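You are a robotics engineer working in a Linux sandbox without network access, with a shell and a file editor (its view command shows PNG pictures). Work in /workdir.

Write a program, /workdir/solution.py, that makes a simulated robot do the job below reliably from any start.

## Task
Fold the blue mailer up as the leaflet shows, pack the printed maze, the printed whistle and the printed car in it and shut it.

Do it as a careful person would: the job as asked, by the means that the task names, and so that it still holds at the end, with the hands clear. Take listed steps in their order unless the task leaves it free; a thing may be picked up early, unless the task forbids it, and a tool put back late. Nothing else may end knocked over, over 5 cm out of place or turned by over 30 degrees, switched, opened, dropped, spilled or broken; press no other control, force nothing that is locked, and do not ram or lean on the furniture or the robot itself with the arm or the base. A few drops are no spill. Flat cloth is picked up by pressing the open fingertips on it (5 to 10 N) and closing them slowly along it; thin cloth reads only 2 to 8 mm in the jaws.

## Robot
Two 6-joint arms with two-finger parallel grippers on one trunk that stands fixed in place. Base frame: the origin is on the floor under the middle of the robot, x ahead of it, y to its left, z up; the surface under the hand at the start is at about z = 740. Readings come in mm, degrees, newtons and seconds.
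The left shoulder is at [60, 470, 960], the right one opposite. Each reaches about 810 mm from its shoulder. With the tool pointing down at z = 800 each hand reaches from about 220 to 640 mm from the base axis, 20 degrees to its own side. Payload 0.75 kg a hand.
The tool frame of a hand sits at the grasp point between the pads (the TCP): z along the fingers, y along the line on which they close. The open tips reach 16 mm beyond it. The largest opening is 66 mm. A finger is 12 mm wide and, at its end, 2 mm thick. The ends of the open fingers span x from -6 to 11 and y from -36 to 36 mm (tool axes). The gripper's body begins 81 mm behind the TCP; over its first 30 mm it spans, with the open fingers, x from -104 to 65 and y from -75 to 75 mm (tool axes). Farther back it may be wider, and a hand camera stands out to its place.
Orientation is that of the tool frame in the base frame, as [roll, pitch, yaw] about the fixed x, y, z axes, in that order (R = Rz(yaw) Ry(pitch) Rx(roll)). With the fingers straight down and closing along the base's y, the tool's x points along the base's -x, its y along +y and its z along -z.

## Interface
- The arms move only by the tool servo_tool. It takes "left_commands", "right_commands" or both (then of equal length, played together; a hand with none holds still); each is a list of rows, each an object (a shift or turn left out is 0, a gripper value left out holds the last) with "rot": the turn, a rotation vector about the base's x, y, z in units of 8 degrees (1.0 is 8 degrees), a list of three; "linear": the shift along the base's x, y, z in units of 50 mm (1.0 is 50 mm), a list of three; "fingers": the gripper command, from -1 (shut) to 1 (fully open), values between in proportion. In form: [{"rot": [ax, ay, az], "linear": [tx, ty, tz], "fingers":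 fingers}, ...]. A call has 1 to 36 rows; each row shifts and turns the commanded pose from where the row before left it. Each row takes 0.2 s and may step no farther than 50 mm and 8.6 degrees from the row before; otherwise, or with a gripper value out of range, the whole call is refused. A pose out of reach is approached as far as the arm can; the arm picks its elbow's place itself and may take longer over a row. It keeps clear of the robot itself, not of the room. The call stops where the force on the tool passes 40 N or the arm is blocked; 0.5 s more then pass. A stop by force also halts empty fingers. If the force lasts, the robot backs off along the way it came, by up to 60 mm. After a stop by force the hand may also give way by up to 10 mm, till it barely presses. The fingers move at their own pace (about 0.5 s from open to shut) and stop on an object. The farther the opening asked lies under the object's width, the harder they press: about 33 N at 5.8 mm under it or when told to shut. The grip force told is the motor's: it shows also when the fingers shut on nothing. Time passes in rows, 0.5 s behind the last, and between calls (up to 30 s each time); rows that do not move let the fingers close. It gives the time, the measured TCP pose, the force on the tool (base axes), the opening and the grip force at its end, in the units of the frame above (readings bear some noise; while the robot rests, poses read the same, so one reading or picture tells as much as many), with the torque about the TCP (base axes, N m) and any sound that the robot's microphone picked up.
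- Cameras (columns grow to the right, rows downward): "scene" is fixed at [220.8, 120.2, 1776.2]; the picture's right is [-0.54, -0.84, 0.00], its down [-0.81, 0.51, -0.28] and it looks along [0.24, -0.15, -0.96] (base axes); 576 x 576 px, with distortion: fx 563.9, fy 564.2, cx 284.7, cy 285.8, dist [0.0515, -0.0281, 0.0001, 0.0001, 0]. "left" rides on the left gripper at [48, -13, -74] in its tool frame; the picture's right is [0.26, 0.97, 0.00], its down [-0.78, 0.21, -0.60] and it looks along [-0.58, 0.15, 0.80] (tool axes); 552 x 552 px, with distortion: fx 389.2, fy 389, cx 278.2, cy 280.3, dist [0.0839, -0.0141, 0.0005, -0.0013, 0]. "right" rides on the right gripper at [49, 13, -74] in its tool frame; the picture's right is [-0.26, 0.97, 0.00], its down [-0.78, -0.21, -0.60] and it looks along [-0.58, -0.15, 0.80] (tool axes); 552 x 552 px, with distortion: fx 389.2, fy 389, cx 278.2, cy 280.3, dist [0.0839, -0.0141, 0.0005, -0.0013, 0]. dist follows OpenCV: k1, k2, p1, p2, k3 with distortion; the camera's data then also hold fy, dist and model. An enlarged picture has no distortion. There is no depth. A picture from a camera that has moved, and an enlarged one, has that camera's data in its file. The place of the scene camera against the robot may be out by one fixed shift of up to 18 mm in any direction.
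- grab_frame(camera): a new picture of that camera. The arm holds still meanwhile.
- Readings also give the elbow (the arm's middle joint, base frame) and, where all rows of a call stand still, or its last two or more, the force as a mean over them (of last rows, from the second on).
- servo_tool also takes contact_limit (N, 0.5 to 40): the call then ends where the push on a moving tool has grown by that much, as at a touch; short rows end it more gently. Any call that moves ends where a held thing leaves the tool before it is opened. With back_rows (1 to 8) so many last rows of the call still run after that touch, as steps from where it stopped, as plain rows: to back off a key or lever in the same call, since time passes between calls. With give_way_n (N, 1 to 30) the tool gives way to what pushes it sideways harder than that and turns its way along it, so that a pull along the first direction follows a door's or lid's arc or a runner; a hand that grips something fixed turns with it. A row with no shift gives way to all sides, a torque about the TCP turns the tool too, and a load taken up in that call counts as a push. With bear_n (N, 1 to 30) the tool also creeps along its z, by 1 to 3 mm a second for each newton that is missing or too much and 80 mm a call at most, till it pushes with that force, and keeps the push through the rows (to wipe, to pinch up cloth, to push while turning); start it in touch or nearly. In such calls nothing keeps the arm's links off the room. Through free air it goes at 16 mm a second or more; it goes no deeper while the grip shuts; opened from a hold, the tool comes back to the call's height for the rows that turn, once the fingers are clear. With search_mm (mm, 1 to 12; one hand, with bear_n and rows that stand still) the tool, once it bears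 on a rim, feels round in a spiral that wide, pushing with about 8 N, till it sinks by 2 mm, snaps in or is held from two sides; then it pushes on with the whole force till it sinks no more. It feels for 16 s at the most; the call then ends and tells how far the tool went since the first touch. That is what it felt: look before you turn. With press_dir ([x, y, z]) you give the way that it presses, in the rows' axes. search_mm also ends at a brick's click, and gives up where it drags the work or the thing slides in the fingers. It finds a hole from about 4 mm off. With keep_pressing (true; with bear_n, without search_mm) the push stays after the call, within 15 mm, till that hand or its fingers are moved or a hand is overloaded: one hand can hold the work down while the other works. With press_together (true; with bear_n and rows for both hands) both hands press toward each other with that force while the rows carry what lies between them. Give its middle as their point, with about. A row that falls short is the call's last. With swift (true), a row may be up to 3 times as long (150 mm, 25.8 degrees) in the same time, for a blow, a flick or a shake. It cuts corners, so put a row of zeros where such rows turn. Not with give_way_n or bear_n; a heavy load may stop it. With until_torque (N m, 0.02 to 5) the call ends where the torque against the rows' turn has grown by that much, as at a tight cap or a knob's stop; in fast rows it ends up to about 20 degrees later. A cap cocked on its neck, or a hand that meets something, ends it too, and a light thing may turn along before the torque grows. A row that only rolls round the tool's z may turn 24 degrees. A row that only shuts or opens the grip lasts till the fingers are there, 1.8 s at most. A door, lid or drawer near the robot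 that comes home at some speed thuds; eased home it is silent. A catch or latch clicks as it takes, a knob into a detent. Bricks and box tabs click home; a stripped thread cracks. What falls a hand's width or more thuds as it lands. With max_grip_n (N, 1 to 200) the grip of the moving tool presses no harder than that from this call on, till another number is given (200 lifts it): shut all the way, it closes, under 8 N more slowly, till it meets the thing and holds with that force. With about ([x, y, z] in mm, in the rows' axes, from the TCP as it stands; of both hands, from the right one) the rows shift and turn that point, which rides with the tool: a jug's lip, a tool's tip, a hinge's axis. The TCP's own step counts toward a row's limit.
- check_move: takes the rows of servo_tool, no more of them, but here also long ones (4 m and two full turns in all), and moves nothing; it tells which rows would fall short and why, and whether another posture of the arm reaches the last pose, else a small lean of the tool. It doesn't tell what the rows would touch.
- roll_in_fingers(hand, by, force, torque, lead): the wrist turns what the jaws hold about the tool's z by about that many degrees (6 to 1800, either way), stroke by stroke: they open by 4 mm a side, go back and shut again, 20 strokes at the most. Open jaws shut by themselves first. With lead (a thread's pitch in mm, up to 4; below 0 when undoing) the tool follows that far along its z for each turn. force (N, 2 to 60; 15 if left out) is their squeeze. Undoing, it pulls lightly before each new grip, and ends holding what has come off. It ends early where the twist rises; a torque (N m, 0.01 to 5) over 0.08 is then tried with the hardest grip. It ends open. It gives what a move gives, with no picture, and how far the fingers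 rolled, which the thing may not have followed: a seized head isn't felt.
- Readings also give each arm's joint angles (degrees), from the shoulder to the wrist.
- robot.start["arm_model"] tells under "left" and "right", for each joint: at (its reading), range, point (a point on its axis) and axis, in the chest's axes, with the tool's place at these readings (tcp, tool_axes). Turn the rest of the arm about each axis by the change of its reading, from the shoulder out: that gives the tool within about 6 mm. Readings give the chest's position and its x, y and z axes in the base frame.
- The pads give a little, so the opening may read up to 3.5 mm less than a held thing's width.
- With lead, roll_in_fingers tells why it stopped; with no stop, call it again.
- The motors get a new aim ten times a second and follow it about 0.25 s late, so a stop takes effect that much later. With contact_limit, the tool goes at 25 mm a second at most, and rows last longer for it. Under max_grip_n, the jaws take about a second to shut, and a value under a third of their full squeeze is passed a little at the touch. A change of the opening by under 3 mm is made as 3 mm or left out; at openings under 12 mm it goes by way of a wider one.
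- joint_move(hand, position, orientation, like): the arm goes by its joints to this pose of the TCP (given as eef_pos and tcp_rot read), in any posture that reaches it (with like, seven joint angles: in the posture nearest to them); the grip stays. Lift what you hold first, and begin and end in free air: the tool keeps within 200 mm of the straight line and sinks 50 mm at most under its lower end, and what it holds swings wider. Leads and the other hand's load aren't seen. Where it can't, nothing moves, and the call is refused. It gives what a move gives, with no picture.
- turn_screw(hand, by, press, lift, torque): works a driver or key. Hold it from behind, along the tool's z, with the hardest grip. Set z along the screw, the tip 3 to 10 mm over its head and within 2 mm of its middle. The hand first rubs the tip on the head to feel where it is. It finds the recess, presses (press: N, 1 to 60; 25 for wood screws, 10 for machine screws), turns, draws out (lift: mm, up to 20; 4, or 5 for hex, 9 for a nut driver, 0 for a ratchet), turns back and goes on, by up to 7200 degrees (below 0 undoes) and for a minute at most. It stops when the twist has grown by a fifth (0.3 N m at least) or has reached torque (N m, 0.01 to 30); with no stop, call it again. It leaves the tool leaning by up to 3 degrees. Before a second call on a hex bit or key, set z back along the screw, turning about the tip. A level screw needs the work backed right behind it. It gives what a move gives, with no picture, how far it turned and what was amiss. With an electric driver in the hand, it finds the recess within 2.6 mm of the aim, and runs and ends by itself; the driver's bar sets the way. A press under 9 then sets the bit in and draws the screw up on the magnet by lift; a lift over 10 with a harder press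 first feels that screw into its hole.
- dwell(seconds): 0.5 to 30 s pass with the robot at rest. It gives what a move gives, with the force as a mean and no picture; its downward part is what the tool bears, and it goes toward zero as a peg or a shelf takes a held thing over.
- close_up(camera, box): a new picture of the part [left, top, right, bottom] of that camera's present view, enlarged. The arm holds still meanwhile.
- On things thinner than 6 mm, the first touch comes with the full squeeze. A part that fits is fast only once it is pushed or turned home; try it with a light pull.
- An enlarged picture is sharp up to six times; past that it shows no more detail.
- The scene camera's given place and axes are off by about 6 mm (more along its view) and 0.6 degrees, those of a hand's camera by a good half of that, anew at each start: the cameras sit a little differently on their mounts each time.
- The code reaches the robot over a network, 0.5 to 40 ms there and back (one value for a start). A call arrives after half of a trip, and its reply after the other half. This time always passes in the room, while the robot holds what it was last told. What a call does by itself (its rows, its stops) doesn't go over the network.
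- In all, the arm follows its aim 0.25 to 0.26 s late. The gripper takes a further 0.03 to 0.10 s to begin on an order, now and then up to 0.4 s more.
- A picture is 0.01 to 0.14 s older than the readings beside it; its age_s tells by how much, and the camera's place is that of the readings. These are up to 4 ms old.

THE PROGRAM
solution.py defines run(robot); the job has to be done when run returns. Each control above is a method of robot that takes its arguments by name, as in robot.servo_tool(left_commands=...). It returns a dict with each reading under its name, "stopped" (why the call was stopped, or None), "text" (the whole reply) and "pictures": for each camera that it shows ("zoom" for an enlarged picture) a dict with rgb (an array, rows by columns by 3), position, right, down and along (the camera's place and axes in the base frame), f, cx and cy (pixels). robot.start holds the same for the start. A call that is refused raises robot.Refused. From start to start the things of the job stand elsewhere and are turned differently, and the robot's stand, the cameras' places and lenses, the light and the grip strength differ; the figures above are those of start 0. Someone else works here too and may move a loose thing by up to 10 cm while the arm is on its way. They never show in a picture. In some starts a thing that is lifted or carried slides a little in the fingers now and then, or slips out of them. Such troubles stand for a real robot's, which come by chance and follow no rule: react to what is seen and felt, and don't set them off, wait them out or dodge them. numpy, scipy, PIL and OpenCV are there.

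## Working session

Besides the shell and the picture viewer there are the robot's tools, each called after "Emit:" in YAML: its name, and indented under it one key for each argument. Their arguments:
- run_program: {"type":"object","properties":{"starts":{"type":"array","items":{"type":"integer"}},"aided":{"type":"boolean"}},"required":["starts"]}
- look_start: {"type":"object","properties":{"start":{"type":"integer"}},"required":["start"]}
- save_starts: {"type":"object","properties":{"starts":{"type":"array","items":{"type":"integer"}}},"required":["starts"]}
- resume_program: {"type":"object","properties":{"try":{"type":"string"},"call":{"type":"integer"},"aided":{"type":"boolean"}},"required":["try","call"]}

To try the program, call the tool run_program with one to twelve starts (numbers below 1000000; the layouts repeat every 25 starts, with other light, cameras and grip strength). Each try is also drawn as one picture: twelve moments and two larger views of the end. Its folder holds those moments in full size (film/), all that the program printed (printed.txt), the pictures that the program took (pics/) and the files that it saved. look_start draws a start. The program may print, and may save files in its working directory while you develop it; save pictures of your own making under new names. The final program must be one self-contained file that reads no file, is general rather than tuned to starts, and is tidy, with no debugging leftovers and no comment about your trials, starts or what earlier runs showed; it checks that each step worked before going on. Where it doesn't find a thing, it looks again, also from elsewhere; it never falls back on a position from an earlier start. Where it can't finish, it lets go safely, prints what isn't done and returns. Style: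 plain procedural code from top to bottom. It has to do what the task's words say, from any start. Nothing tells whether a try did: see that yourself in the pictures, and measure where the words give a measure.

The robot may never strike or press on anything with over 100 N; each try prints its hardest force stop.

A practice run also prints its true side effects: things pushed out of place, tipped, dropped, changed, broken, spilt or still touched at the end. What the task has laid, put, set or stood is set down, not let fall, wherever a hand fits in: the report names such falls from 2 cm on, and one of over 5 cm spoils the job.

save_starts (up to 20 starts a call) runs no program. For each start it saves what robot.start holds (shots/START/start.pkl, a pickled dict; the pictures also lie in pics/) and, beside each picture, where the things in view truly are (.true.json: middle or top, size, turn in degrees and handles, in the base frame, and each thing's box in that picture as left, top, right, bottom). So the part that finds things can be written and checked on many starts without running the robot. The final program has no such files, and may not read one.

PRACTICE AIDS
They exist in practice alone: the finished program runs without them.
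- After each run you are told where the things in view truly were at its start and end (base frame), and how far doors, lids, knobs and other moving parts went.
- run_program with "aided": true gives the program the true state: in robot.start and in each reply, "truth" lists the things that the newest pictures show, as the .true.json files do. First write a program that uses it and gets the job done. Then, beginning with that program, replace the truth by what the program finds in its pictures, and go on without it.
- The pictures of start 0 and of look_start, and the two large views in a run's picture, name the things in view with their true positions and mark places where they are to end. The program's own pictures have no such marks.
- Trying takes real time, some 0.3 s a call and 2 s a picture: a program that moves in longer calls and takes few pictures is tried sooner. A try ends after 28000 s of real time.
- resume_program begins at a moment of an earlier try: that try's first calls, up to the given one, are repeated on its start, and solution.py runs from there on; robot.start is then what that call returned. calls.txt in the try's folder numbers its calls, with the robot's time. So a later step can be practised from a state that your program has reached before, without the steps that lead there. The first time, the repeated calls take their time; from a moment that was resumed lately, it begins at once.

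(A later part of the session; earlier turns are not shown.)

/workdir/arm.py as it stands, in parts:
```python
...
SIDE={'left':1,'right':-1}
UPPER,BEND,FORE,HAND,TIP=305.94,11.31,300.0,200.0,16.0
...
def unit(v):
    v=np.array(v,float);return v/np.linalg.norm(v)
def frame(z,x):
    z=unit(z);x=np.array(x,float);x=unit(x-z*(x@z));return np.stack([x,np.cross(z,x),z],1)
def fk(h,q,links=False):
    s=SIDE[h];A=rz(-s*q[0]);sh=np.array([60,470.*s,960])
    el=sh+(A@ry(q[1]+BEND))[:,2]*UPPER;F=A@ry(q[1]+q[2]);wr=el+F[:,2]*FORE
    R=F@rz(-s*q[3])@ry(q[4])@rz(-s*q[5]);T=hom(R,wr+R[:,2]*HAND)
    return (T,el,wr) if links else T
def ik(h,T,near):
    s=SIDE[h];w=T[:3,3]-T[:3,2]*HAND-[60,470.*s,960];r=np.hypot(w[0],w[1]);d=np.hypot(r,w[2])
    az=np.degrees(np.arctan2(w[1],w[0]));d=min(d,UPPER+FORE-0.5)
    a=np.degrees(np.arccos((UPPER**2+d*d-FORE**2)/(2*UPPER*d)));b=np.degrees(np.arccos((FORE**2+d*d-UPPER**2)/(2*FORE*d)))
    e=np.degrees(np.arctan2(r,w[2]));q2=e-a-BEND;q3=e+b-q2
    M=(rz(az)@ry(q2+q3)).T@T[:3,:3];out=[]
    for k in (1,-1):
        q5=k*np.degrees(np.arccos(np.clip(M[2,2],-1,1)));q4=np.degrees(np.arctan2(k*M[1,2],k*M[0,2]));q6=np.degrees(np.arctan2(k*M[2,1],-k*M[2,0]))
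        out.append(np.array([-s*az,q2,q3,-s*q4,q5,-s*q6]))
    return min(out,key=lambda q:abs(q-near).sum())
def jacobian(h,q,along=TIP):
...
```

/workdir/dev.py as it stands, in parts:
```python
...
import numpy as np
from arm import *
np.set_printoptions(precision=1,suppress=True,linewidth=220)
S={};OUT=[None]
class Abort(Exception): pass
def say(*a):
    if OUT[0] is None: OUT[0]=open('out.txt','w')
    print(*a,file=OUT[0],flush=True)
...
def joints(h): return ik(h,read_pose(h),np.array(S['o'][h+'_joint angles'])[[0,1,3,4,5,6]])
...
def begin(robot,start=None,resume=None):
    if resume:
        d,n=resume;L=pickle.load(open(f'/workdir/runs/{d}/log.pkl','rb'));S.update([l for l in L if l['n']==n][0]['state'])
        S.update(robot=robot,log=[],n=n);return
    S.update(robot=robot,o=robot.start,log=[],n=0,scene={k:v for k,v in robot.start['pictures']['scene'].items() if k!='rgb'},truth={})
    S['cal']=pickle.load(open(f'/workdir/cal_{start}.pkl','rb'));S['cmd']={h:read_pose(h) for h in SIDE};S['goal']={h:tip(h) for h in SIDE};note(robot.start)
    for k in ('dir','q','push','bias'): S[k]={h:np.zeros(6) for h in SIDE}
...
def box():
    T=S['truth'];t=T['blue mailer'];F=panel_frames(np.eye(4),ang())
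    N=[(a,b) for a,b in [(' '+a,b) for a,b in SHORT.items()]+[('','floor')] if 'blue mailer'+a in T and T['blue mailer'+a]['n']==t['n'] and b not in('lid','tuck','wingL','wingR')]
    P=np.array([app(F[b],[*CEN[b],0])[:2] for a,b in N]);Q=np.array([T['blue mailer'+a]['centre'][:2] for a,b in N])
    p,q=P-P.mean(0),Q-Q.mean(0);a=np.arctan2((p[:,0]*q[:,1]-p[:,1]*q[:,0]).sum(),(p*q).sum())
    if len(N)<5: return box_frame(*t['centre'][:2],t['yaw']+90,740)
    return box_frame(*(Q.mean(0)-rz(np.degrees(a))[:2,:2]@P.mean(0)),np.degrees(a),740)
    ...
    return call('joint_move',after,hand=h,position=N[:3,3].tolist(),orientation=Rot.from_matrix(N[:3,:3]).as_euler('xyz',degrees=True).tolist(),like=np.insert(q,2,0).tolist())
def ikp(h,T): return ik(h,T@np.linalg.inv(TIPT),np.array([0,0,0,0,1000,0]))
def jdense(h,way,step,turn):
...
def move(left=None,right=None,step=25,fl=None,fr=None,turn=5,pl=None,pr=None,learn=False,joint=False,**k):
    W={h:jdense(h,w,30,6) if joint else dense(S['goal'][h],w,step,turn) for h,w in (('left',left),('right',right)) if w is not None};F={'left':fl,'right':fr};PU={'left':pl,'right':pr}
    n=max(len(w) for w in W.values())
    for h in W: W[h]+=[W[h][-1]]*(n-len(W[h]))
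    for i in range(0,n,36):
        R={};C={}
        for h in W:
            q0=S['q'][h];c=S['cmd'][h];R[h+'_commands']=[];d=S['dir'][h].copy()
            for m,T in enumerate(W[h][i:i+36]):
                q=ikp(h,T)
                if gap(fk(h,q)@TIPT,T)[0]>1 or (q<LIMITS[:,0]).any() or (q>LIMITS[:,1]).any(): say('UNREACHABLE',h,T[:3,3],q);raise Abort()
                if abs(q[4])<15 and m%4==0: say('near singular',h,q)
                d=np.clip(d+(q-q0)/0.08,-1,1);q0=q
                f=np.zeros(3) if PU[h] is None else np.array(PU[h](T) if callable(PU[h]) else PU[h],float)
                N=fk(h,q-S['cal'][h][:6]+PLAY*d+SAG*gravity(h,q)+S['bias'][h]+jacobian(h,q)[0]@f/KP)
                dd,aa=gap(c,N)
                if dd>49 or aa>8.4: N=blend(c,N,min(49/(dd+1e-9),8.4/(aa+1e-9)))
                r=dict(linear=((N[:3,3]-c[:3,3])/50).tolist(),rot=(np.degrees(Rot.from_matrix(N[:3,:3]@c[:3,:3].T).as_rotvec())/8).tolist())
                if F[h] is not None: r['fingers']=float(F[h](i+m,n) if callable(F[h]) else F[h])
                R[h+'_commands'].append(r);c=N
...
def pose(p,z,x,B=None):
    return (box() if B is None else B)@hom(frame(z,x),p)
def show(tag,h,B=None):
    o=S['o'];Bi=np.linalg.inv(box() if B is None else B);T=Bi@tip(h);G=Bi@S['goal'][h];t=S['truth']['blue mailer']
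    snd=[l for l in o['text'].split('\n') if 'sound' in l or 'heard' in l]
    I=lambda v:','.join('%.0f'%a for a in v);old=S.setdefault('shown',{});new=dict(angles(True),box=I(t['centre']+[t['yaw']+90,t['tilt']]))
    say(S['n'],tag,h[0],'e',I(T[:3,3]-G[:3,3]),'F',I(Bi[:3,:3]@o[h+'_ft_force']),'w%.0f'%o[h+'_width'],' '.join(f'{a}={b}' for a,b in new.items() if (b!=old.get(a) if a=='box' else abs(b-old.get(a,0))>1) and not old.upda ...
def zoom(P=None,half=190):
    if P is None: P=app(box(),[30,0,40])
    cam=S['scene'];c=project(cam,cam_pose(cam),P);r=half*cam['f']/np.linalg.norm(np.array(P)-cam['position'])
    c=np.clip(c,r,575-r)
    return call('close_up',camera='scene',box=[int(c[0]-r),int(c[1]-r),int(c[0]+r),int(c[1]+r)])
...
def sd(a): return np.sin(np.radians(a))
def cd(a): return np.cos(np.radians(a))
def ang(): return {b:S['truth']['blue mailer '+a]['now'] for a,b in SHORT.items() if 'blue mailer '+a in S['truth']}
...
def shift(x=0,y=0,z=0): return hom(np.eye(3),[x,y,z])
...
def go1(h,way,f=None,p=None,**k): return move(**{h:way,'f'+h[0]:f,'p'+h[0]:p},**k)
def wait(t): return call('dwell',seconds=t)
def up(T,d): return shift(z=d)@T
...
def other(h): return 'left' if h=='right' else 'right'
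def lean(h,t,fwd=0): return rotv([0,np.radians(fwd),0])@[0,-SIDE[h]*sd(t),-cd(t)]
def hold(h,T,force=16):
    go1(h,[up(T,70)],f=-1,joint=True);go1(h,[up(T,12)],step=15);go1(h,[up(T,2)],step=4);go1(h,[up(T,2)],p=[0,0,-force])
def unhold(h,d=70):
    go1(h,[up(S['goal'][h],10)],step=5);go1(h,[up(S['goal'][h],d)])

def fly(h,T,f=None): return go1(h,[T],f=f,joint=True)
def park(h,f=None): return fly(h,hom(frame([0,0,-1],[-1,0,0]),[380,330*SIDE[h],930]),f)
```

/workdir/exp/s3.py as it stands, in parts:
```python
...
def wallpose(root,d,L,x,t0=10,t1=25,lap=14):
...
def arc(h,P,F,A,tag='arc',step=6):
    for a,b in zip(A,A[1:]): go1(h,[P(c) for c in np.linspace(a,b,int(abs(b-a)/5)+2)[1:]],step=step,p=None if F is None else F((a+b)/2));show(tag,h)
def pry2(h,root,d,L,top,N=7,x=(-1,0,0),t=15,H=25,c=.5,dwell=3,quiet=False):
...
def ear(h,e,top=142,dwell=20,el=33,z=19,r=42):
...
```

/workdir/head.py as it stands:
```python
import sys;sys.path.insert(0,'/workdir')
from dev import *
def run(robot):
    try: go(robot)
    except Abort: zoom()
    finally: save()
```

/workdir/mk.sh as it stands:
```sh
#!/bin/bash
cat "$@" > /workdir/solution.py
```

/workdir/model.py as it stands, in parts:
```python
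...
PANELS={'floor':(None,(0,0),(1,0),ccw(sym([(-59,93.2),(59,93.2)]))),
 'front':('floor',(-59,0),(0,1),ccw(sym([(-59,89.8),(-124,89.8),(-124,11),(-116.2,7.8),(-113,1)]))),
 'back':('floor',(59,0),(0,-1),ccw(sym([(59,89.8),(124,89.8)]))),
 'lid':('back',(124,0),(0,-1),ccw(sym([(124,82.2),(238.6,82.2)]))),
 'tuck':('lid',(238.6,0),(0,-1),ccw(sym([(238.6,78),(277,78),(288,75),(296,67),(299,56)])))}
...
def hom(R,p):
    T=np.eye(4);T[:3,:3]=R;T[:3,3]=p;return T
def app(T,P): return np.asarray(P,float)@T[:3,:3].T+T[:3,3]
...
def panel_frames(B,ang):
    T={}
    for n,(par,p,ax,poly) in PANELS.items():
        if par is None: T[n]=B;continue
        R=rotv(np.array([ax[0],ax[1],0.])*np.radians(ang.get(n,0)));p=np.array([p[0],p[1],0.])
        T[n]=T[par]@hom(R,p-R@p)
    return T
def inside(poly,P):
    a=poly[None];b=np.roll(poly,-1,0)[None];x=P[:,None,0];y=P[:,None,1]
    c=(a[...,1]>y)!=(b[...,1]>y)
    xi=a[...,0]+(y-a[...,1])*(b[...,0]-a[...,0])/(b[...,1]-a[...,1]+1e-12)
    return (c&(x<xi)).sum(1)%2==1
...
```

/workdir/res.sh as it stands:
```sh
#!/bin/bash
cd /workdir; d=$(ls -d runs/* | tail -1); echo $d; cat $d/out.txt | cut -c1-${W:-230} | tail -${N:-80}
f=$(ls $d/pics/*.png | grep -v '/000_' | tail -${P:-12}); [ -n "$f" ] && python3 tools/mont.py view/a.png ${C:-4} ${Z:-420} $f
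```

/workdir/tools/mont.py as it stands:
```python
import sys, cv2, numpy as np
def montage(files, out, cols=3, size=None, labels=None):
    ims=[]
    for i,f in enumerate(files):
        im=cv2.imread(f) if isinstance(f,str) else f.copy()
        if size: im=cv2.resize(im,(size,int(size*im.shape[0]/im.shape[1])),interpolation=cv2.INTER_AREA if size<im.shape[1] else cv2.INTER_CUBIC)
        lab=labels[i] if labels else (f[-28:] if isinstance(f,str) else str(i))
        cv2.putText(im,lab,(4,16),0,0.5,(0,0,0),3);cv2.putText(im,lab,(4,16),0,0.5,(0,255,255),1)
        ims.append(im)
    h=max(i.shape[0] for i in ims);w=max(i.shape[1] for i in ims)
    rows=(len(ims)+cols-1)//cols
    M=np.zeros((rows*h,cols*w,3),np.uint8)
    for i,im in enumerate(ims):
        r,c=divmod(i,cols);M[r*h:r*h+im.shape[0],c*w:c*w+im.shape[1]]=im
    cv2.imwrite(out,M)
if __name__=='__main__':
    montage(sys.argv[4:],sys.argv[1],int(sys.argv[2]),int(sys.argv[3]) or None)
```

View /workdir/view/a.png

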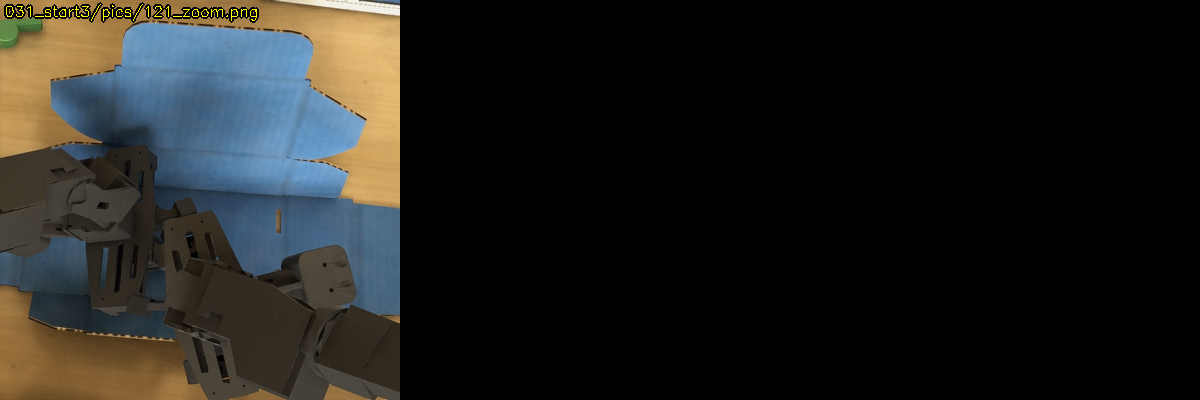

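```bash
cd /workdir; cat > coll.py <<'E'
import numpy as np
from scipy.spatial import cKDTree
from arm import *
def loft(secs,step=6):
    P=[]
    for a,b in zip(secs,secs[1:]):
        for t in np.linspace(0,1,int((b[0]-a[0])/step)+2):
            d,x0,x1,y0,y1=np.array(a)*(1-t)+np.array(b)*t
            X=np.linspace(x0,x1,int(abs(x1-x0)/step)+2);Y=np.linspace(y0,y1,int(abs(y1-y0)/step)+2)
            P+=[(x,y,-d) for i,x in enumerate(X) for j,y in enumerate(Y) if t in(0,1) or i in(0,len(X)-1) or j in(0,len(Y)-1)]
    return np.array(P)
FING=loft([(0,-5,6,0,2),(50,-24,15,5,24),(72,-32,25,7,26.5),(90,-25,20,5,27)],4)
def blk(d0,d1,*a): return loft([(d0,*a),(d1,*a)])
PARTS=dict(rail=blk(90,118,-22,18,-77,77),housing=np.r_[blk(110,157,-120,-65,-25,25),blk(118,150,-65,-22,-20,20)],body=blk(118,216,-30,28,-32,32))
CUBE=np.r_[blk(84,110,37,61,-12,12),blk(98,108,18,37,-4,4)]
def parts(h,q,w):
    T,el,wr=fk(h,q,True);T=T@hom(np.eye(3),[0,0,TIP]);f=FING+[0,w/2,0]
    D={k:app(T,v) for k,v in dict(PARTS,cube=CUBE+[0,-13*SIDE[h],0],finger=np.r_[f,f*[1,-1,1]]).items()}
    z=unit(el-wr);R=frame(z,[0.1,0.2,1]);D['forearm']=app(hom(R,wr),[(30*np.cos(a),30*np.sin(a),l) for a in np.arange(0,6.28,.35) for l in range(-25,300,12)])
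    return D
def poly_dist(poly,P):
    a=poly[None];e=np.roll(poly,-1,0)[None]-a;d=P[:,None,:2]-a;t=np.clip((d*e).sum(2)/(e*e).sum(2),0,1)
    r=np.linalg.norm(d-t[...,None]*e,axis=2).min(1)*~inside(poly,P);return np.hypot(r,P[:,2])-1.5
def clear(h,q,w,qo,wo,F,skip=()):
    D=parts(h,q,w);O=parts('left' if h=='right' else 'right',qo,wo);names=[k for k in O for _ in O[k]];tree=cKDTree(np.concatenate(list(O.values())));out={}
    for k,P in D.items():
        d,i=tree.query(P,distance_upper_bound=15);j=d.argmin()
        if d[j]<15: out[k+'/other.'+names[i[j]]]=d[j]
        t=np.hypot(np.maximum(P[:,0]-175,0),np.maximum(abs(P[:,2]-860)-30,0)).min()
        if t<12: out[k+'/trunk']=t
        if k!='finger':
            if P[:,2].min()<748: out[k+'/table']=P[:,2].min()-740
            for n,T in F.items():
                Q=app(np.linalg.inv(T),P);Q=Q[abs(Q[:,2])<8]
                if len(Q) and n not in skip:
                    t=poly_dist(PANELS[n][3],Q).min()
                    if t<5: out[k+'/'+n]=t
    return out
E
python3 - <<'E'
s=open('dev.py').read()
s=s.replace("from arm import *","from arm import *\nfrom coll import clear")
s=s.replace("""        R={};C={}
""","""        R={};C={};bad={};FR=panel_frames(box()@shift(z=1.5),ang())
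        for m in range(i,min(i+36,n)):
            if m%2==0 or m==n-1:
                Q={g:ikp(g,W[g][m]) if g in W else joints(g)+S['cal'][g][:6] for g in SIDE}
                for h in W:
                    wd=lambda g:S['o'][g+'_width'] if F[g] is None or callable(F[g]) or m<2 else 33*(F[g]+1)
                    for a,b in clear(h,Q[h],wd(h),Q[other(h)],wd(other(h)),FR).items(): bad[h[0]+'.'+a]=min(b,bad.get(h[0]+'.'+a,99))
        if bad: say('  close',S['n']+1,' '.join('%s=%.0f'%kv for kv in bad.items()))
        if any(b<4 and ('other' in a or 'trunk' in a or 'table' in a) for a,b in bad.items()): raise Abort()
""")
open('dev.py','w').write(s)
E
cat > exp/e17.py <<'E'
def go(robot):
    begin(robot,resume=('027_start3',70));h='right'
    unhold('left',20);hold('left',pose([-20,28,0],lean('left',35),[0,-1,0]),25)
    pry2('right',(-59,-35),(-1,0),65,42,8,(0,1,0),9,25,.5)
    P,F=wallpose((-59,-40),(-1,0),65,(0,1,0),10,15);a0=ang()['front']
    go1(h,[P(a0,12)],step=8);arc(h,P,F,[a0,50,90]);arc(h,P,None,[90,33])
    unhold('left',110);hold('left',pose([25,130,0],lean('left',25),[-1,0,0]),24);show('hold','left')
    P,F=wallpose((-59,-20),(-1,0),65,(-.35,1,0));go1(h,[P(33,6)],step=6);arc(h,P,F,[33,70,105,143])
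    zoom();wait(30);wait(20);arc(h,P,None,[143,76]);go1(h,[up(P(74),50)],step=12);show('off',h);park(h,-1)
    ear(h,1);ear(h,-1);park(h);zoom()
E
./mk.sh head.py exp/s3.py exp/e17.py
```

```text
(no output)
```

Emit:
resume_program:
  try: "027_start3"
  call: 70
  aided: true

```text
start 3: the program ran to its end; ended at 351 s after 53 calls; force stops 1, the hardest at 41 N; side effects: order box left side is still touched; picture: runs/032_start3/film.png
truly, at the start (base frame, mm): blue mailer middle [325.0, -43.0, 741.0], turned -85.0 degrees; printed maze middle [397.0, 268.0, 748.0], turned -177.0 degrees; blue mailer inside top [329.0, -43.0, 743.0], turned -85.0 degrees; printed whistle middle [603.0, 107.0, 748.0], turned -79.0 degrees; printed car middle [510.0, 215.0, 749.0], turned -163.0 degrees; blue mailer back wall middle [417.0, -36.0, 741.0], turned to -0.0 degrees (shut 90.0, open 0.0); blue mailer right outer wall middle [336.0, -169.0, 741.0], turned to -0.0 degrees (shut 90.0, open 0.0); blue mailer front wall middle [234.0, -51.0, 741.0], turned to 0.0 degrees (shut 90.0, open 0.0); blue mailer right back ear middle [425.0, -152.0, 741.0], turned to 0.0 degrees (shut 90.0, open 0.0); blue mailer left outer wall middle [315.0, 82.0, 741.0], turned to -0.0 degrees (shut 90.0, open 0.0); blue mailer right wall top middle [339.0, -205.0, 741.0], turned to 0.0 degrees (shut 90.0, open 0.0); blue mailer left back ear middle [406.0, 80.0, 741.0], turned to 0.0 degrees (shut 90.0, open 0.0); blue mailer right front ear middle [245.0, -167.0, 741.0], turned to -0.0 degrees (shut 90.0, open 0.0); blue mailer lid middle [506.0, -29.0, 741.0], turned to -0.0 degrees (shut 90.0, open 0.0); blue mailer left front ear middle [226.0, 65.0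, 741.0], turned to -0.0 degrees (shut 90.0, open 0.0); blue mailer right lid wing middle [515.0, -134.0, 741.0], turned to 0.0 degrees (shut 90.0, open 0.0)
truly, at the end (base frame, mm): blue mailer middle [393.0, -87.0, 741.0], turned -86.0 degrees; printed maze middle [397.0, 268.0, 748.0], turned -177.0 degrees; blue mailer inside top [397.0, -87.0, 743.0], turned -86.0 degrees; printed whistle middle [603.0, 107.0, 748.0], turned -79.0 degrees; printed car middle [510.0, 215.0, 749.0], turned -163.0 degrees; blue mailer left outer wall middle [385.0, 38.0, 741.0], turned to -0.0 degrees (shut 90.0, open 0.0); blue mailer left wall top middle [382.0, 74.0, 742.0], turned to 0.8 degrees (shut 90.0, open 0.0); blue mailer left back ear middle [453.0, 33.0, 771.0], turned to -1.0 degrees (shut 90.0, open 0.0); blue mailer left inner wall middle [380.0, 109.0, 742.0], turned to 0.1 degrees (shut 90.0, open 0.0); blue mailer right inner wall middle [407.0, -284.0, 742.0], turned to -0.0 degrees (shut 90.0, open 0.0); blue mailer left front ear middle [323.0, 24.0, 772.0], turned to -0.7 degrees (shut 90.0, open 0.0); blue mailer right wall top middle [405.0, -249.0, 742.0], turned to 0.6 degrees (shut 90.0, open 0.0); blue mailer left lid wing middle [478.0, 25.0, 860.0], turned to 0.1 degrees (shut 90.0, open 0.0); blue mailer back wall middle [461.0, -83.0, 773.0], turned to 73.9 degrees (shut 90.0, open 0.0); blue mailer right outer wall middle [402.0, -213.0, 742.0], turned to 0.0 degrees (shut 90.0, open 0.0); blue mailer right front ear middle [340.0, -208.0, 773.0], turned to 0.7 degrees (shut 90.0, open 0.0)
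truly, parts that move: blue mailer back wall turns from 90 (shut) to 0 (open) degrees: -0 at the start, -0 to 81.8 on the way, 73.9 at the end; blue mailer right outer wall turns from 90 (shut) to 0 (open) degrees: -0 at the start, -0 to -0 on the way, 0 at the end; blue mailer front wall turns from 90 (shut) to 0 (open) degrees: 0 at the start, 0 to 141.2 on the way, 84.2 at the end; blue mailer right back ear turns from 90 (shut) to 0 (open) degrees: 0 at the start, -1.1 to 139.1 on the way, 82.9 at the end; blue mailer left outer wall turns from 90 (shut) to 0 (open) degrees: -0 at the start, -0.1 to 1.8 on the way, -0 at the end; blue mailer right wall top turns from 90 (shut) to 0 (open) degrees: 0 at the start, 0 to 0.7 on the way, 0.6 at the end; blue mailer left back ear turns from 90 (shut) to 0 (open) degrees: 0 at the start, -1.1 to 0 on the way, -1 at the end; blue mailer right front ear turns from 90 (shut) to 0 (open) degrees: -0 at the start, -10.2 to 5.9 on the way, 0.7 at the end
```

```bash
cd /workdir; C=3 Z=400 ./res.sh
```

```text
runs/032_start3
  close 77 r.housing/wingR=1
83 in N=8 H=25 c=0.5 t=9 r e -1,-1,1 F -17,-6,4 w66 back=80 lid=1 box=388,-91,741,1,0
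84 up r e -1,-1,-3 F -12,2,-8 w66 front=7 box=389,-91,741,2,0
85 up r e -3,-1,-4 F -14,1,-8 w66 front=15 box=389,-90,741,2,0
86 up r e -3,-1,-3 F -13,-1,-6 w66 front=25
87 up r e -4,-1,-2 F -13,-1,-4 w66 front=36
90 off r e -2,-1,-1 F 6,8,-4 w66 front=16
92 arc r e -3,0,2 F -7,-0,-6 w66 front=47
93 arc r e 1,-0,2 F -10,-8,3 w66 front=90
94 arc r e -2,-1,0 F 1,1,3 w66 front=43
100 hold l e 2,0,-1 F -2,-2,24 w0 box=388,-88,741,2,0
102 arc r e 2,0,2 F -2,2,-5 w66 front=72 box=388,-88,744,2,2
103 arc r e -2,-0,-0 F -10,-8,3 w66 front=104 box=388,-88,744,2,1
104 arc r e -2,-0,3 F -13,-10,8 w66 front=138 earFL=-3 earFR=-2 box=390,-88,741,3,0
108 arc r e -3,-3,-1 F 2,2,-6 w66 front=84 earFL=0 earFR=0 box=393,-87,742,4,0
109 off r e -1,-0,1 F 0,-0,-6 w66 
113 ear35 r e 1,-2,-0 F 11,0,-1 w0 earBR=30
114 ear70 r e -1,-2,-1 F 9,-1,-8 w0 earBR=66 box=393,-87,741,4,0
116 ear105 r e -7,4,7 F 7,0,-7 w0 earBR=105
  close 117 r.rail/earFR=-1
117 ear142 r e -2,-1,9 F -7,-13,7 w0 back=74 earFR=2 earBR=134
  close 120 r.rail/earFR=-1
121 off r e -3,-0,-0 F 8,2,-6 w0 earFR=0 earBR=82
near singular right [  4.3  25.  133.6  -5.1   2.7 -62.6]
near singular right [  4.4  22.9 138.4 -22.9 -11.5 -44. ]
STOP stopped in row 10 (right hand): the force on the tool passed its limit at 41 N (the readings are from after the stop); the commanded pose is now the measured one
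```

View /workdir/view/a.png

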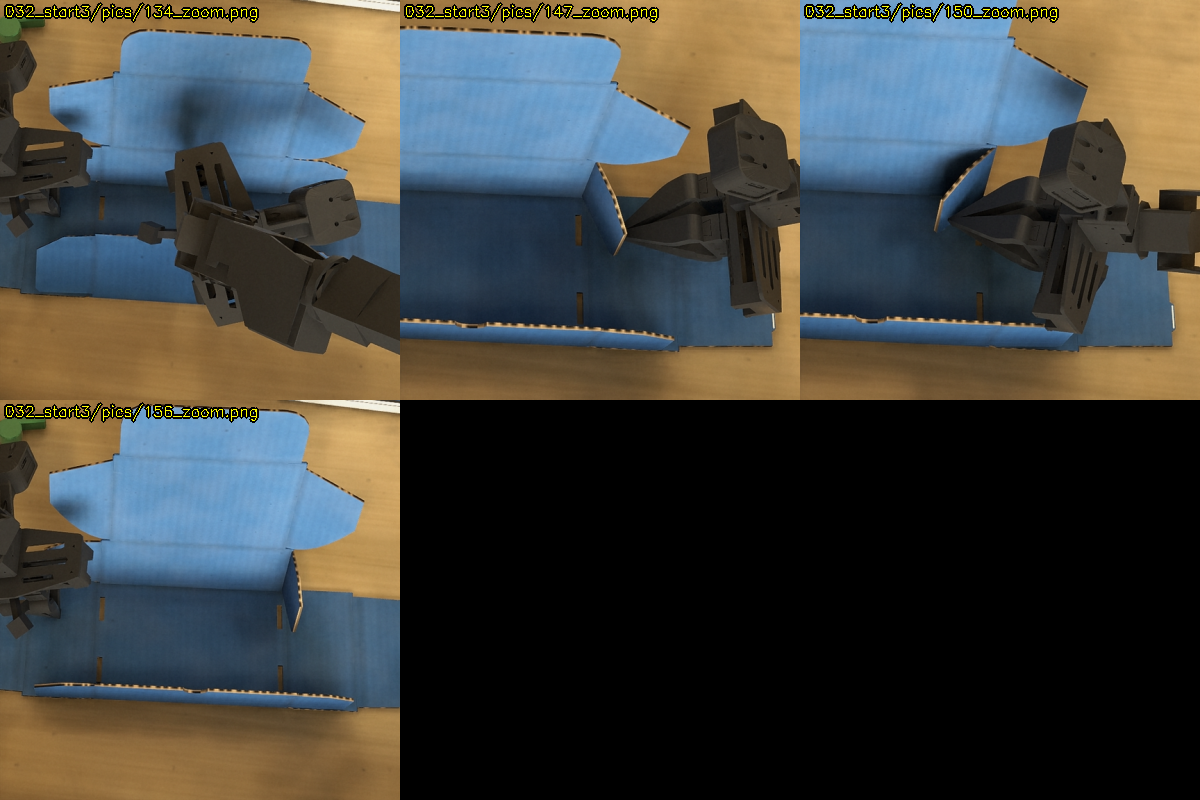

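```bash
cd /workdir
python3 - <<'E'
s=open('dev.py').read()
s=s.replace("if abs(q[4])<15 and m%4==0: say('near singular',h,q)","if abs(q[4])<12: say('near singular',h,q);raise Abort()")
open('dev.py','w').write(s)
E
cat >> exp/s3.py <<'E'
def front_ear(h,top=142,dwell=20,z=14,r=42,w=24):
    s=SIDE[h];B=box();a0=ang()['front']
    rad=lambda a:np.array([sd(a),s*cd(a),0]);n=lambda a:np.array([-cd(a),s*sd(a),0])
    def P(a,out=0):
        b=min(a,115);return pose(np.array([-59-z*cd(a0),s*89.8,z])+r*rad(a)+(2+out)*n(a)-w/2*n(b),-Z,rad(b),B)
    fly(h,up(P(0,10),75),w/33-1);go1(h,[P(0,10)],step=12)
    arc(h,P,None,[0,50,100,top],'earF');zoom(app(B,[-40,s*90,40]),150)
    wait(dwell);arc(h,P,None,[top,76]);go1(h,[up(P(76),75)],step=15);show('off',h)
def side1(h):
    s=SIDE[h];B=box();d=s*V;root=np.array([-6,s*93.2,1.5])
    e=lambda a:d*cd(a)+Z*sd(a);n=lambda a:Z*cd(a)-d*sd(a)
    T=lambda p,el,w=66:pose(p+w/2*n(el),-e(el),U,B)
    Q=lambda w,z,el=35:T(np.array([-6,s*(93.2+w),z]),el)
    go1(h,[Q(160,30,50)],step=10);go1(h,[Q(155,12)],step=8);go1(h,[Q(142,7),Q(125,6),Q(95,8)],step=4);show('under',h);zoom(app(B,[0,s*150,0]),150)
    go1(h,[Q(80,10),Q(68,14),Q(58,18)],step=4);show('lift',h)
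    P=lambda a:T(root+57*e(a)-2.5*n(a),np.interp(a,[18,90],[35,62]))
    arc(h,P,lambda a:B[:3,:3]@n(a)*2,[20,45,70,92]);zoom(app(B,[0,s*90,40]),150)
    return T,e,n,root
E
cat > exp/e17.py <<'E'
def go(robot):
    begin(robot,resume=('032_start3',110));h='right'
    front_ear(h);park(h,-1);ear(h,1,125,30,z=14,el=36);park(h);unhold('left');park('left')
    hold('right',pose([0,-190,0],lean('right',10),[-1,0,0]),22);h='left'
    front_ear(h);park(h,-1);ear(h,1,125,30,z=14,el=36);park(h);unhold('right');park('right');zoom()
E
./mk.sh head.py exp/s3.py exp/e17.py
```

```text
(no output)
```

Emit:
resume_program:
  try: "032_start3"
  call: 110
  aided: true

```text
start 3: the program ran to its end; ended at 513 s after 51 calls; force stops 0; side effects: order box right inner is still touched; picture: runs/033_start3/film.png
truly, at the start (base frame, mm): blue mailer middle [325.0, -43.0, 741.0], turned -85.0 degrees; printed maze middle [397.0, 268.0, 748.0], turned -177.0 degrees; blue mailer inside top [329.0, -43.0, 743.0], turned -85.0 degrees; printed whistle middle [603.0, 107.0, 748.0], turned -79.0 degrees; printed car middle [510.0, 215.0, 749.0], turned -163.0 degrees; blue mailer back wall middle [417.0, -36.0, 741.0], turned to -0.0 degrees (shut 90.0, open 0.0); blue mailer right outer wall middle [336.0, -169.0, 741.0], turned to -0.0 degrees (shut 90.0, open 0.0); blue mailer front wall middle [234.0, -51.0, 741.0], turned to 0.0 degrees (shut 90.0, open 0.0); blue mailer right back ear middle [425.0, -152.0, 741.0], turned to 0.0 degrees (shut 90.0, open 0.0); blue mailer left outer wall middle [315.0, 82.0, 741.0], turned to -0.0 degrees (shut 90.0, open 0.0); blue mailer right wall top middle [339.0, -205.0, 741.0], turned to 0.0 degrees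 (shut 90.0, open 0.0); blue mailer left back ear middle [406.0, 80.0, 741.0], turned to 0.0 degrees (shut 90.0, open 0.0); blue mailer right front ear middle [245.0, -167.0, 741.0], turned to -0.0 degrees (shut 90.0, open 0.0); blue mailer lid middle [506.0, -29.0, 741.0], turned to -0.0 degrees (shut 90.0, open 0.0); blue mailer left front ear middle [226.0, 65.0, 741.0], turned to -0.0 degrees (shut 90.0, open 0.0); blue mailer right lid wing middle [515.0, -134.0, 741.0], turned to 0.0 degrees (shut 90.0, open 0.0)
truly, at the end (base frame, mm): blue mailer middle [393.0, -87.0, 742.0], turned -86.0 degrees; printed maze middle [397.0, 268.0, 748.0], turned -177.0 degrees; blue mailer inside top [397.0, -87.0, 743.0], turned -86.0 degrees; printed whistle middle [603.0, 107.0, 748.0], turned -79.0 degrees; printed car middle [510.0, 215.0, 749.0], turned -163.0 degrees; blue mailer right inner wall middle [407.0, -284.0, 741.0], turned to 0.9 degrees (shut 90.0, open 0.0); blue mailer right wall top middle [405.0, -248.0, 741.0], turned to -0.8 degrees (shut 90.0, open 0.0); blue mailer right outer wall middle [402.0, -213.0, 741.0], turned to -0.0 degrees (shut 90.0, open 0.0); blue mailer left inner wall middle [379.0, 110.0, 742.0], turned to 0.0 degrees (shut 90.0, open 0.0); blue mailer left wall top middle [381.0, 74.0, 742.0], turned to 0.8 degrees (shut 90.0, open 0.0); blue mailer left outer wall middle [384.0, 39.0, 742.0], turned to -0.0 degrees (shut 90.0, open 0.0); blue mailer left back ear middle [426.0, 12.0, 777.0], turned to 76.2 degrees (shut 90.0, open 0.0); blue mailer right back ear middle [441.0, -181.0, 777.0], turned to 72.7 degrees (shut 90.0, open 0.0); blue mailer right front ear middle [360.0, -182.0, 778.0], turned to 84.4 degrees (shut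 90.0, open 0.0); blue mailer left front ear middle [346.0, 1.0, 778.0], turned to 86.4 degrees (shut 90.0, open 0.0); blue mailer left lid wing middle [469.0, 25.0, 862.0], turned to 0.1 degrees (shut 90.0, open 0.0)
truly, parts that move: blue mailer back wall turns from 90 (shut) to 0 (open) degrees: -0 at the start, -0 to 81.8 on the way, 78.1 at the end; blue mailer right outer wall turns from 90 (shut) to 0 (open) degrees: -0 at the start, -0 to -0 on the way, -0 at the end; blue mailer front wall turns from 90 (shut) to 0 (open) degrees: 0 at the start, 0 to 141.2 on the way, 77.3 at the end; blue mailer right back ear turns from 90 (shut) to 0 (open) degrees: 0 at the start, -1.1 to 122.9 on the way, 72.7 at the end; blue mailer left outer wall turns from 90 (shut) to 0 (open) degrees: -0 at the start, -0.1 to 1.8 on the way, -0 at the end; blue mailer right wall top turns from 90 (shut) to 0 (open) degrees: 0 at the start, -0.8 to 0.7 on the way, -0.8 at the end; blue mailer left back ear turns from 90 (shut) to 0 (open) degrees: 0 at the start, -1.1 to 128.2 on the way, 76.2 at the end; blue mailer right front ear turns from 90 (shut) to 0 (open) degrees: -0 at the start, -10.2 to 141.7 on the way, 84.4 at the end
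```

```bash
cd /workdir; C=4 Z=340 ./res.sh
```

```text
runs/033_start3
113 earF r e -2,-1,-0 F -7,-7,2 w24 front=87 earFR=45 box=393,-87,741,4,0
114 earF r e -1,-2,1 F -8,-7,3 w24 earFR=96
115 earF r e 0,-2,1 F -6,-7,2 w24 front=77 earFR=139
118 arc r e -3,-1,-2 F 8,7,-5 w24 earFR=84 box=393,-87,742,4,0
119 off r e -1,-1,0 F -1,-0,-6 w24 
123 ear35 r e 1,-2,-0 F 9,-1,-0 w0 earBR=30
124 ear70 r e -0,-3,-1 F 9,-0,-8 w0 earBR=65
126 ear105 r e -7,3,6 F 7,-0,-8 w0 earBR=105
127 ear125 r e -6,4,6 F 7,0,-8 w0 earBR=122
131 off r e -2,-1,-1 F 8,1,-6 w0 earBL=0 earBR=72 box=393,-87,741,4,0
142 earF l e 1,0,1 F -9,13,1 w24 front=86 earFL=50 box=393,-87,742,4,0
143 earF l e 2,1,2 F -8,15,1 w24 back=78 earFL=103
144 earF l e 3,1,3 F -7,17,2 w24 front=79 earFL=143
147 arc l e 1,2,-2 F 8,-14,-4 w24 front=77 earFL=86
148 off l e 2,2,-0 F -0,1,-5 w24 
152 ear35 l e 2,2,-1 F 10,-5,-6 w0 earBL=30
153 ear70 l e -9,-3,4 F 6,-4,-7 w0 earBL=76
155 ear105 l e -8,-6,7 F -5,6,2 w0 back=80 earBL=108
156 ear125 l e -6,-8,8 F -5,7,4 w0 back=78 earBL=126
160 off l e -10,-5,6 F 5,-5,-6 w0 earBL=76
near singular left [ 29.8  24.1 110.9 -60.5  -8.9  39.2]
```

View /workdir/view/a.png

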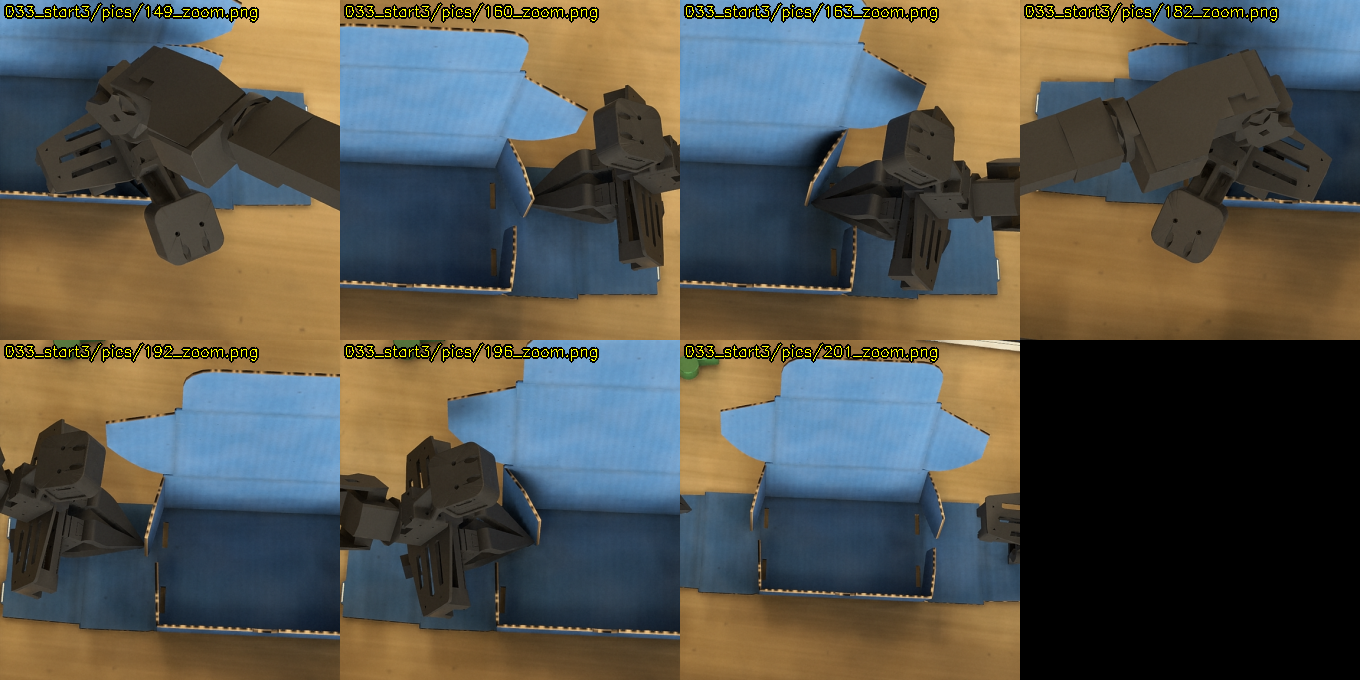

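```bash
cd /workdir; python3 - <<'E'
s=open('arm.py').read()
s=s.replace("    return min(out,key=","    if near is None: return out[0]\n    return min(out,key=")
open('arm.py','w').write(s)
s=open('dev.py').read()
s=s.replace("np.array([0,0,0,0,1000,0])","None")
open('dev.py','w').write(s)
E
cat > exp/e17.py <<'E'
def go(robot):
    begin(robot,resume=('033_start3',120));h='right'
    ear(h,1,130,30,z=14,el=36);park(h);unhold('left');park('left')
    hold('right',pose([0,-190,0],lean('right',10),[-1,0,0]),22);h='left'
    front_ear(h,130);park(h,-1);ear(h,1,130,30,z=14,el=36);park(h);unhold('right');park('right');show('ears',h)
    hold('left',pose([-8,30,0],lean('left',20),U),25);h='right'
    pry2(h,(-6,-158.4),(0,-1),70.9,36,7,U,15,25,.5,10)
    side1(h)
E
./mk.sh head.py exp/s3.py exp/e17.py
```

```text
(no output)
```

Emit:
resume_program:
  try: "033_start3"
  call: 120
  aided: true

```text
start 3: the program ran to its end; ended at 531 s after 49 calls; force stops 0; side effects: order box is still touched; picture: runs/034_start3/film.png
truly, at the start (base frame, mm): blue mailer middle [325.0, -43.0, 741.0], turned -85.0 degrees; printed maze middle [397.0, 268.0, 748.0], turned -177.0 degrees; blue mailer inside top [329.0, -43.0, 743.0], turned -85.0 degrees; printed whistle middle [603.0, 107.0, 748.0], turned -79.0 degrees; printed car middle [510.0, 215.0, 749.0], turned -163.0 degrees; blue mailer back wall middle [417.0, -36.0, 741.0], turned to -0.0 degrees (shut 90.0, open 0.0); blue mailer right outer wall middle [336.0, -169.0, 741.0], turned to -0.0 degrees (shut 90.0, open 0.0); blue mailer front wall middle [234.0, -51.0, 741.0], turned to 0.0 degrees (shut 90.0, open 0.0); blue mailer right back ear middle [425.0, -152.0, 741.0],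 turned to 0.0 degrees (shut 90.0, open 0.0); blue mailer left outer wall middle [315.0, 82.0, 741.0], turned to -0.0 degrees (shut 90.0, open 0.0); blue mailer right wall top middle [339.0, -205.0, 741.0], turned to 0.0 degrees (shut 90.0, open 0.0); blue mailer left back ear middle [406.0, 80.0, 741.0], turned to 0.0 degrees (shut 90.0, open 0.0); blue mailer right front ear middle [245.0, -167.0, 741.0], turned to -0.0 degrees (shut 90.0, open 0.0); blue mailer lid middle [506.0, -29.0, 741.0], turned to -0.0 degrees (shut 90.0, open 0.0); blue mailer left front ear middle [226.0, 65.0, 741.0], turned to -0.0 degrees (shut 90.0, open 0.0); blue mailer right lid wing middle [515.0, -134.0, 741.0], turned to 0.0 degrees (shut 90.0, open 0.0)
truly, at the end (base frame, mm): blue mailer middle [392.0, -88.0, 741.0], turned -86.0 degrees; printed maze middle [397.0, 268.0, 748.0], turned -177.0 degrees; blue mailer inside top [396.0, -87.0, 743.0], turned -86.0 degrees; printed whistle middle [603.0, 107.0, 748.0], turned -79.0 degrees; printed car middle [510.0, 215.0, 749.0], turned -163.0 degrees; blue mailer front wall middle [328.0, -92.0, 773.0], turned to 79.9 degrees (shut 90.0, open 0.0); blue mailer left front ear middle [347.0, 4.0, 777.0], turned to 80.2 degrees (shut 90.0, open 0.0); blue mailer left back ear middle [425.0, 10.0, 777.0], turned to 78.2 degrees (shut 90.0, open 0.0); blue mailer back wall middle [457.0, -83.0, 774.0], turned to 79.0 degrees (shut 90.0, open 0.0); blue mailer left outer wall middle [384.0, 38.0, 741.0], turned to 0.0 degrees (shut 90.0, open 0.0); blue mailer right front ear middle [360.0, -182.0, 777.0], turned to 84.4 degrees (shut 90.0, open 0.0); blue mailer left wall top middle [381.0, 74.0, 742.0], turned to 0.8 degrees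 (shut 90.0, open 0.0); blue mailer right back ear middle [439.0, -182.0, 777.0], turned to 74.0 degrees (shut 90.0, open 0.0); blue mailer lid middle [474.0, -82.0, 862.0], turned to 0.6 degrees (shut 90.0, open 0.0); blue mailer left lid wing middle [467.0, 24.0, 862.0], turned to 0.1 degrees (shut 90.0, open 0.0); blue mailer right outer wall middle [401.0, -213.0, 742.0], turned to 0.0 degrees (shut 90.0, open 0.0)
truly, parts that move: blue mailer back wall turns from 90 (shut) to 0 (open) degrees: -0 at the start, -0 to 81.9 on the way, 79 at the end; blue mailer right outer wall turns from 90 (shut) to 0 (open) degrees: -0 at the start, -0 to -0 on the way, 0 at the end; blue mailer front wall turns from 90 (shut) to 0 (open) degrees: 0 at the start, 0 to 87.5 on the way, 79.9 at the end; blue mailer right back ear turns from 90 (shut) to 0 (open) degrees: 0 at the start, -1 to 125 on the way, 74 at the end; blue mailer left outer wall turns from 90 (shut) to 0 (open) degrees: -0 at the start, -0.1 to 0.2 on the way, 0 at the end; blue mailer right wall top turns from 90 (shut) to 0 (open) degrees: 0 at the start, -0.9 to 0.6 on the way, -0.3 at the end; blue mailer left back ear turns from 90 (shut) to 0 (open) degrees: 0 at the start, -1 to 131.5 on the way, 78.2 at the end; blue mailer right front ear turns from 90 (shut) to 0 (open) degrees: -0 at the start, -0.8 to 141.7 on the way, 84.4 at the end
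```

```bash
cd /workdir; P=3 C=3 Z=420 ./res.sh
```

```text
runs/034_start3
123 ear35 r e 1,-2,-0 F 11,0,-7 w0 earBR=30
124 ear70 r e -0,-3,-1 F 10,-0,-8 w0 earBR=65
126 ear105 r e -1,-3,-2 F 8,0,-8 w0 earBR=99
127 ear130 r e -1,-2,-1 F 7,-0,-7 w0 earBR=124 box=393,-87,741,4,0
131 off r e -2,-0,-1 F 8,1,-6 w0 earBL=0 earBR=74 box=393,-87,742,4,0
142 earF l e 1,1,2 F -7,12,2 w24 front=86 earFL=49
143 earF l e 1,1,2 F -7,16,3 w24 earFL=102
144 earF l e 2,1,3 F -7,17,2 w24 front=83 earFL=133
147 arc l e 1,2,-2 F 8,-15,-3 w24 front=80 earFL=80
148 off l e 2,2,-0 F -0,1,-4 w24 
152 ear35 l e 2,2,-1 F 8,-3,-0 w0 earBL=30
153 ear70 l e 1,2,-3 F 8,-5,-7 w0 earBL=66
155 ear105 l e 0,0,0 F -4,6,4 w0 earBL=104
156 ear130 l e 0,-0,0 F -4,8,5 w0 earBL=129
160 off l e -1,-0,-1 F 5,-5,-7 w0 earBL=78
164 ears l e 2,0,2 F 3,-2,-4 w0 box=392,-88,741,4,0
UNREACHABLE right [ 400.3 -292.9  798.5] [ 19.4  19.4 116.5  21.9  42.  179.4]
```

View /workdir/view/a.png

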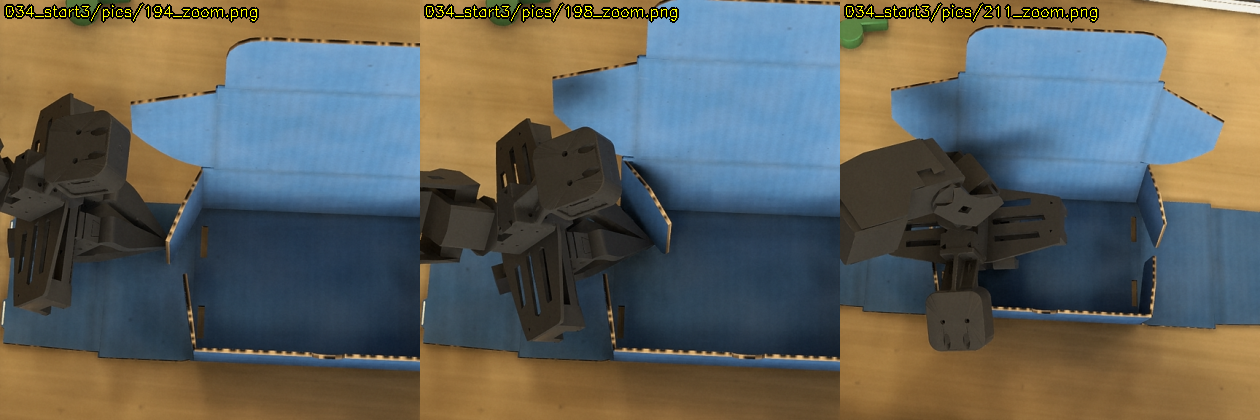

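```bash
cd /workdir; python3 - <<'E'
from dev import *
import pickle
o=pickle.load(open('shots/3/start.pkl','rb'));print([j['range'] for j in o['arm_model']['left']['joints']] if 'joints' in o['arm_model']['left'] else o['arm_model']['left'].keys())
for yc in (-90,-40):
 for h,s in SIDE.items():
  for v,z in ((97,55),(60,38),(130,45)):
    print(yc,h,v,z,[tuple(ikp(h,hom(frame(lean(h,t),[1,0,0]),[385,yc+s*v,740+z]))[3:].round().astype(int).tolist()) for t in (0,15,30,45)])
E
```

```text
dict_keys(['at', 'range', 'point', 'axis', 'slides', 'tcp', 'tool_axes'])
-90 left 97 55 [(0, 75, -125), (12, 53, -135), (34, 37, -157), (72, 33, 165)]
-90 left 60 38 [(0, 83, -123), (11, 56, -131), (31, 38, -151), (70, 31, 170)]
-90 left 130 45 [(0, 67, -127), (13, 48, -139), (39, 34, -165), (77, 33, 156)]
-90 right 97 55 [(0, 52, -139), (19, 40, -159), (49, 36, 169), (76, 42, 138)]
-90 right 60 38 [(0, 53, -135), (19, 39, -155), (50, 33, 172), (81, 40, 138)]
-90 right 130 45 [(0, 48, -142), (21, 37, -166), (52, 36, 161), (76, 44, 133)]
-40 left 97 55 [(0, 66, -128), (14, 47, -141), (40, 35, -167), (77, 35, 155)]
-40 left 60 38 [(0, 70, -126), (13, 49, -137), (37, 34, -162), (77, 32, 158)]
-40 left 130 45 [(0, 60, -131), (15, 43, -145), (44, 33, -175), (80, 36, 147)]
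-40 right 97 55 [(0, 56, -134), (17, 42, -152), (47, 34, 177), (78, 39, 143)]
-40 right 60 38 [(0, 58, -131), (16, 42, -147), (46, 33, -179), (81, 36, 144)]
-40 right 130 45 [(0, 52, -137), (19, 39, -157), (50, 34, 169), (79, 41, 137)]
```

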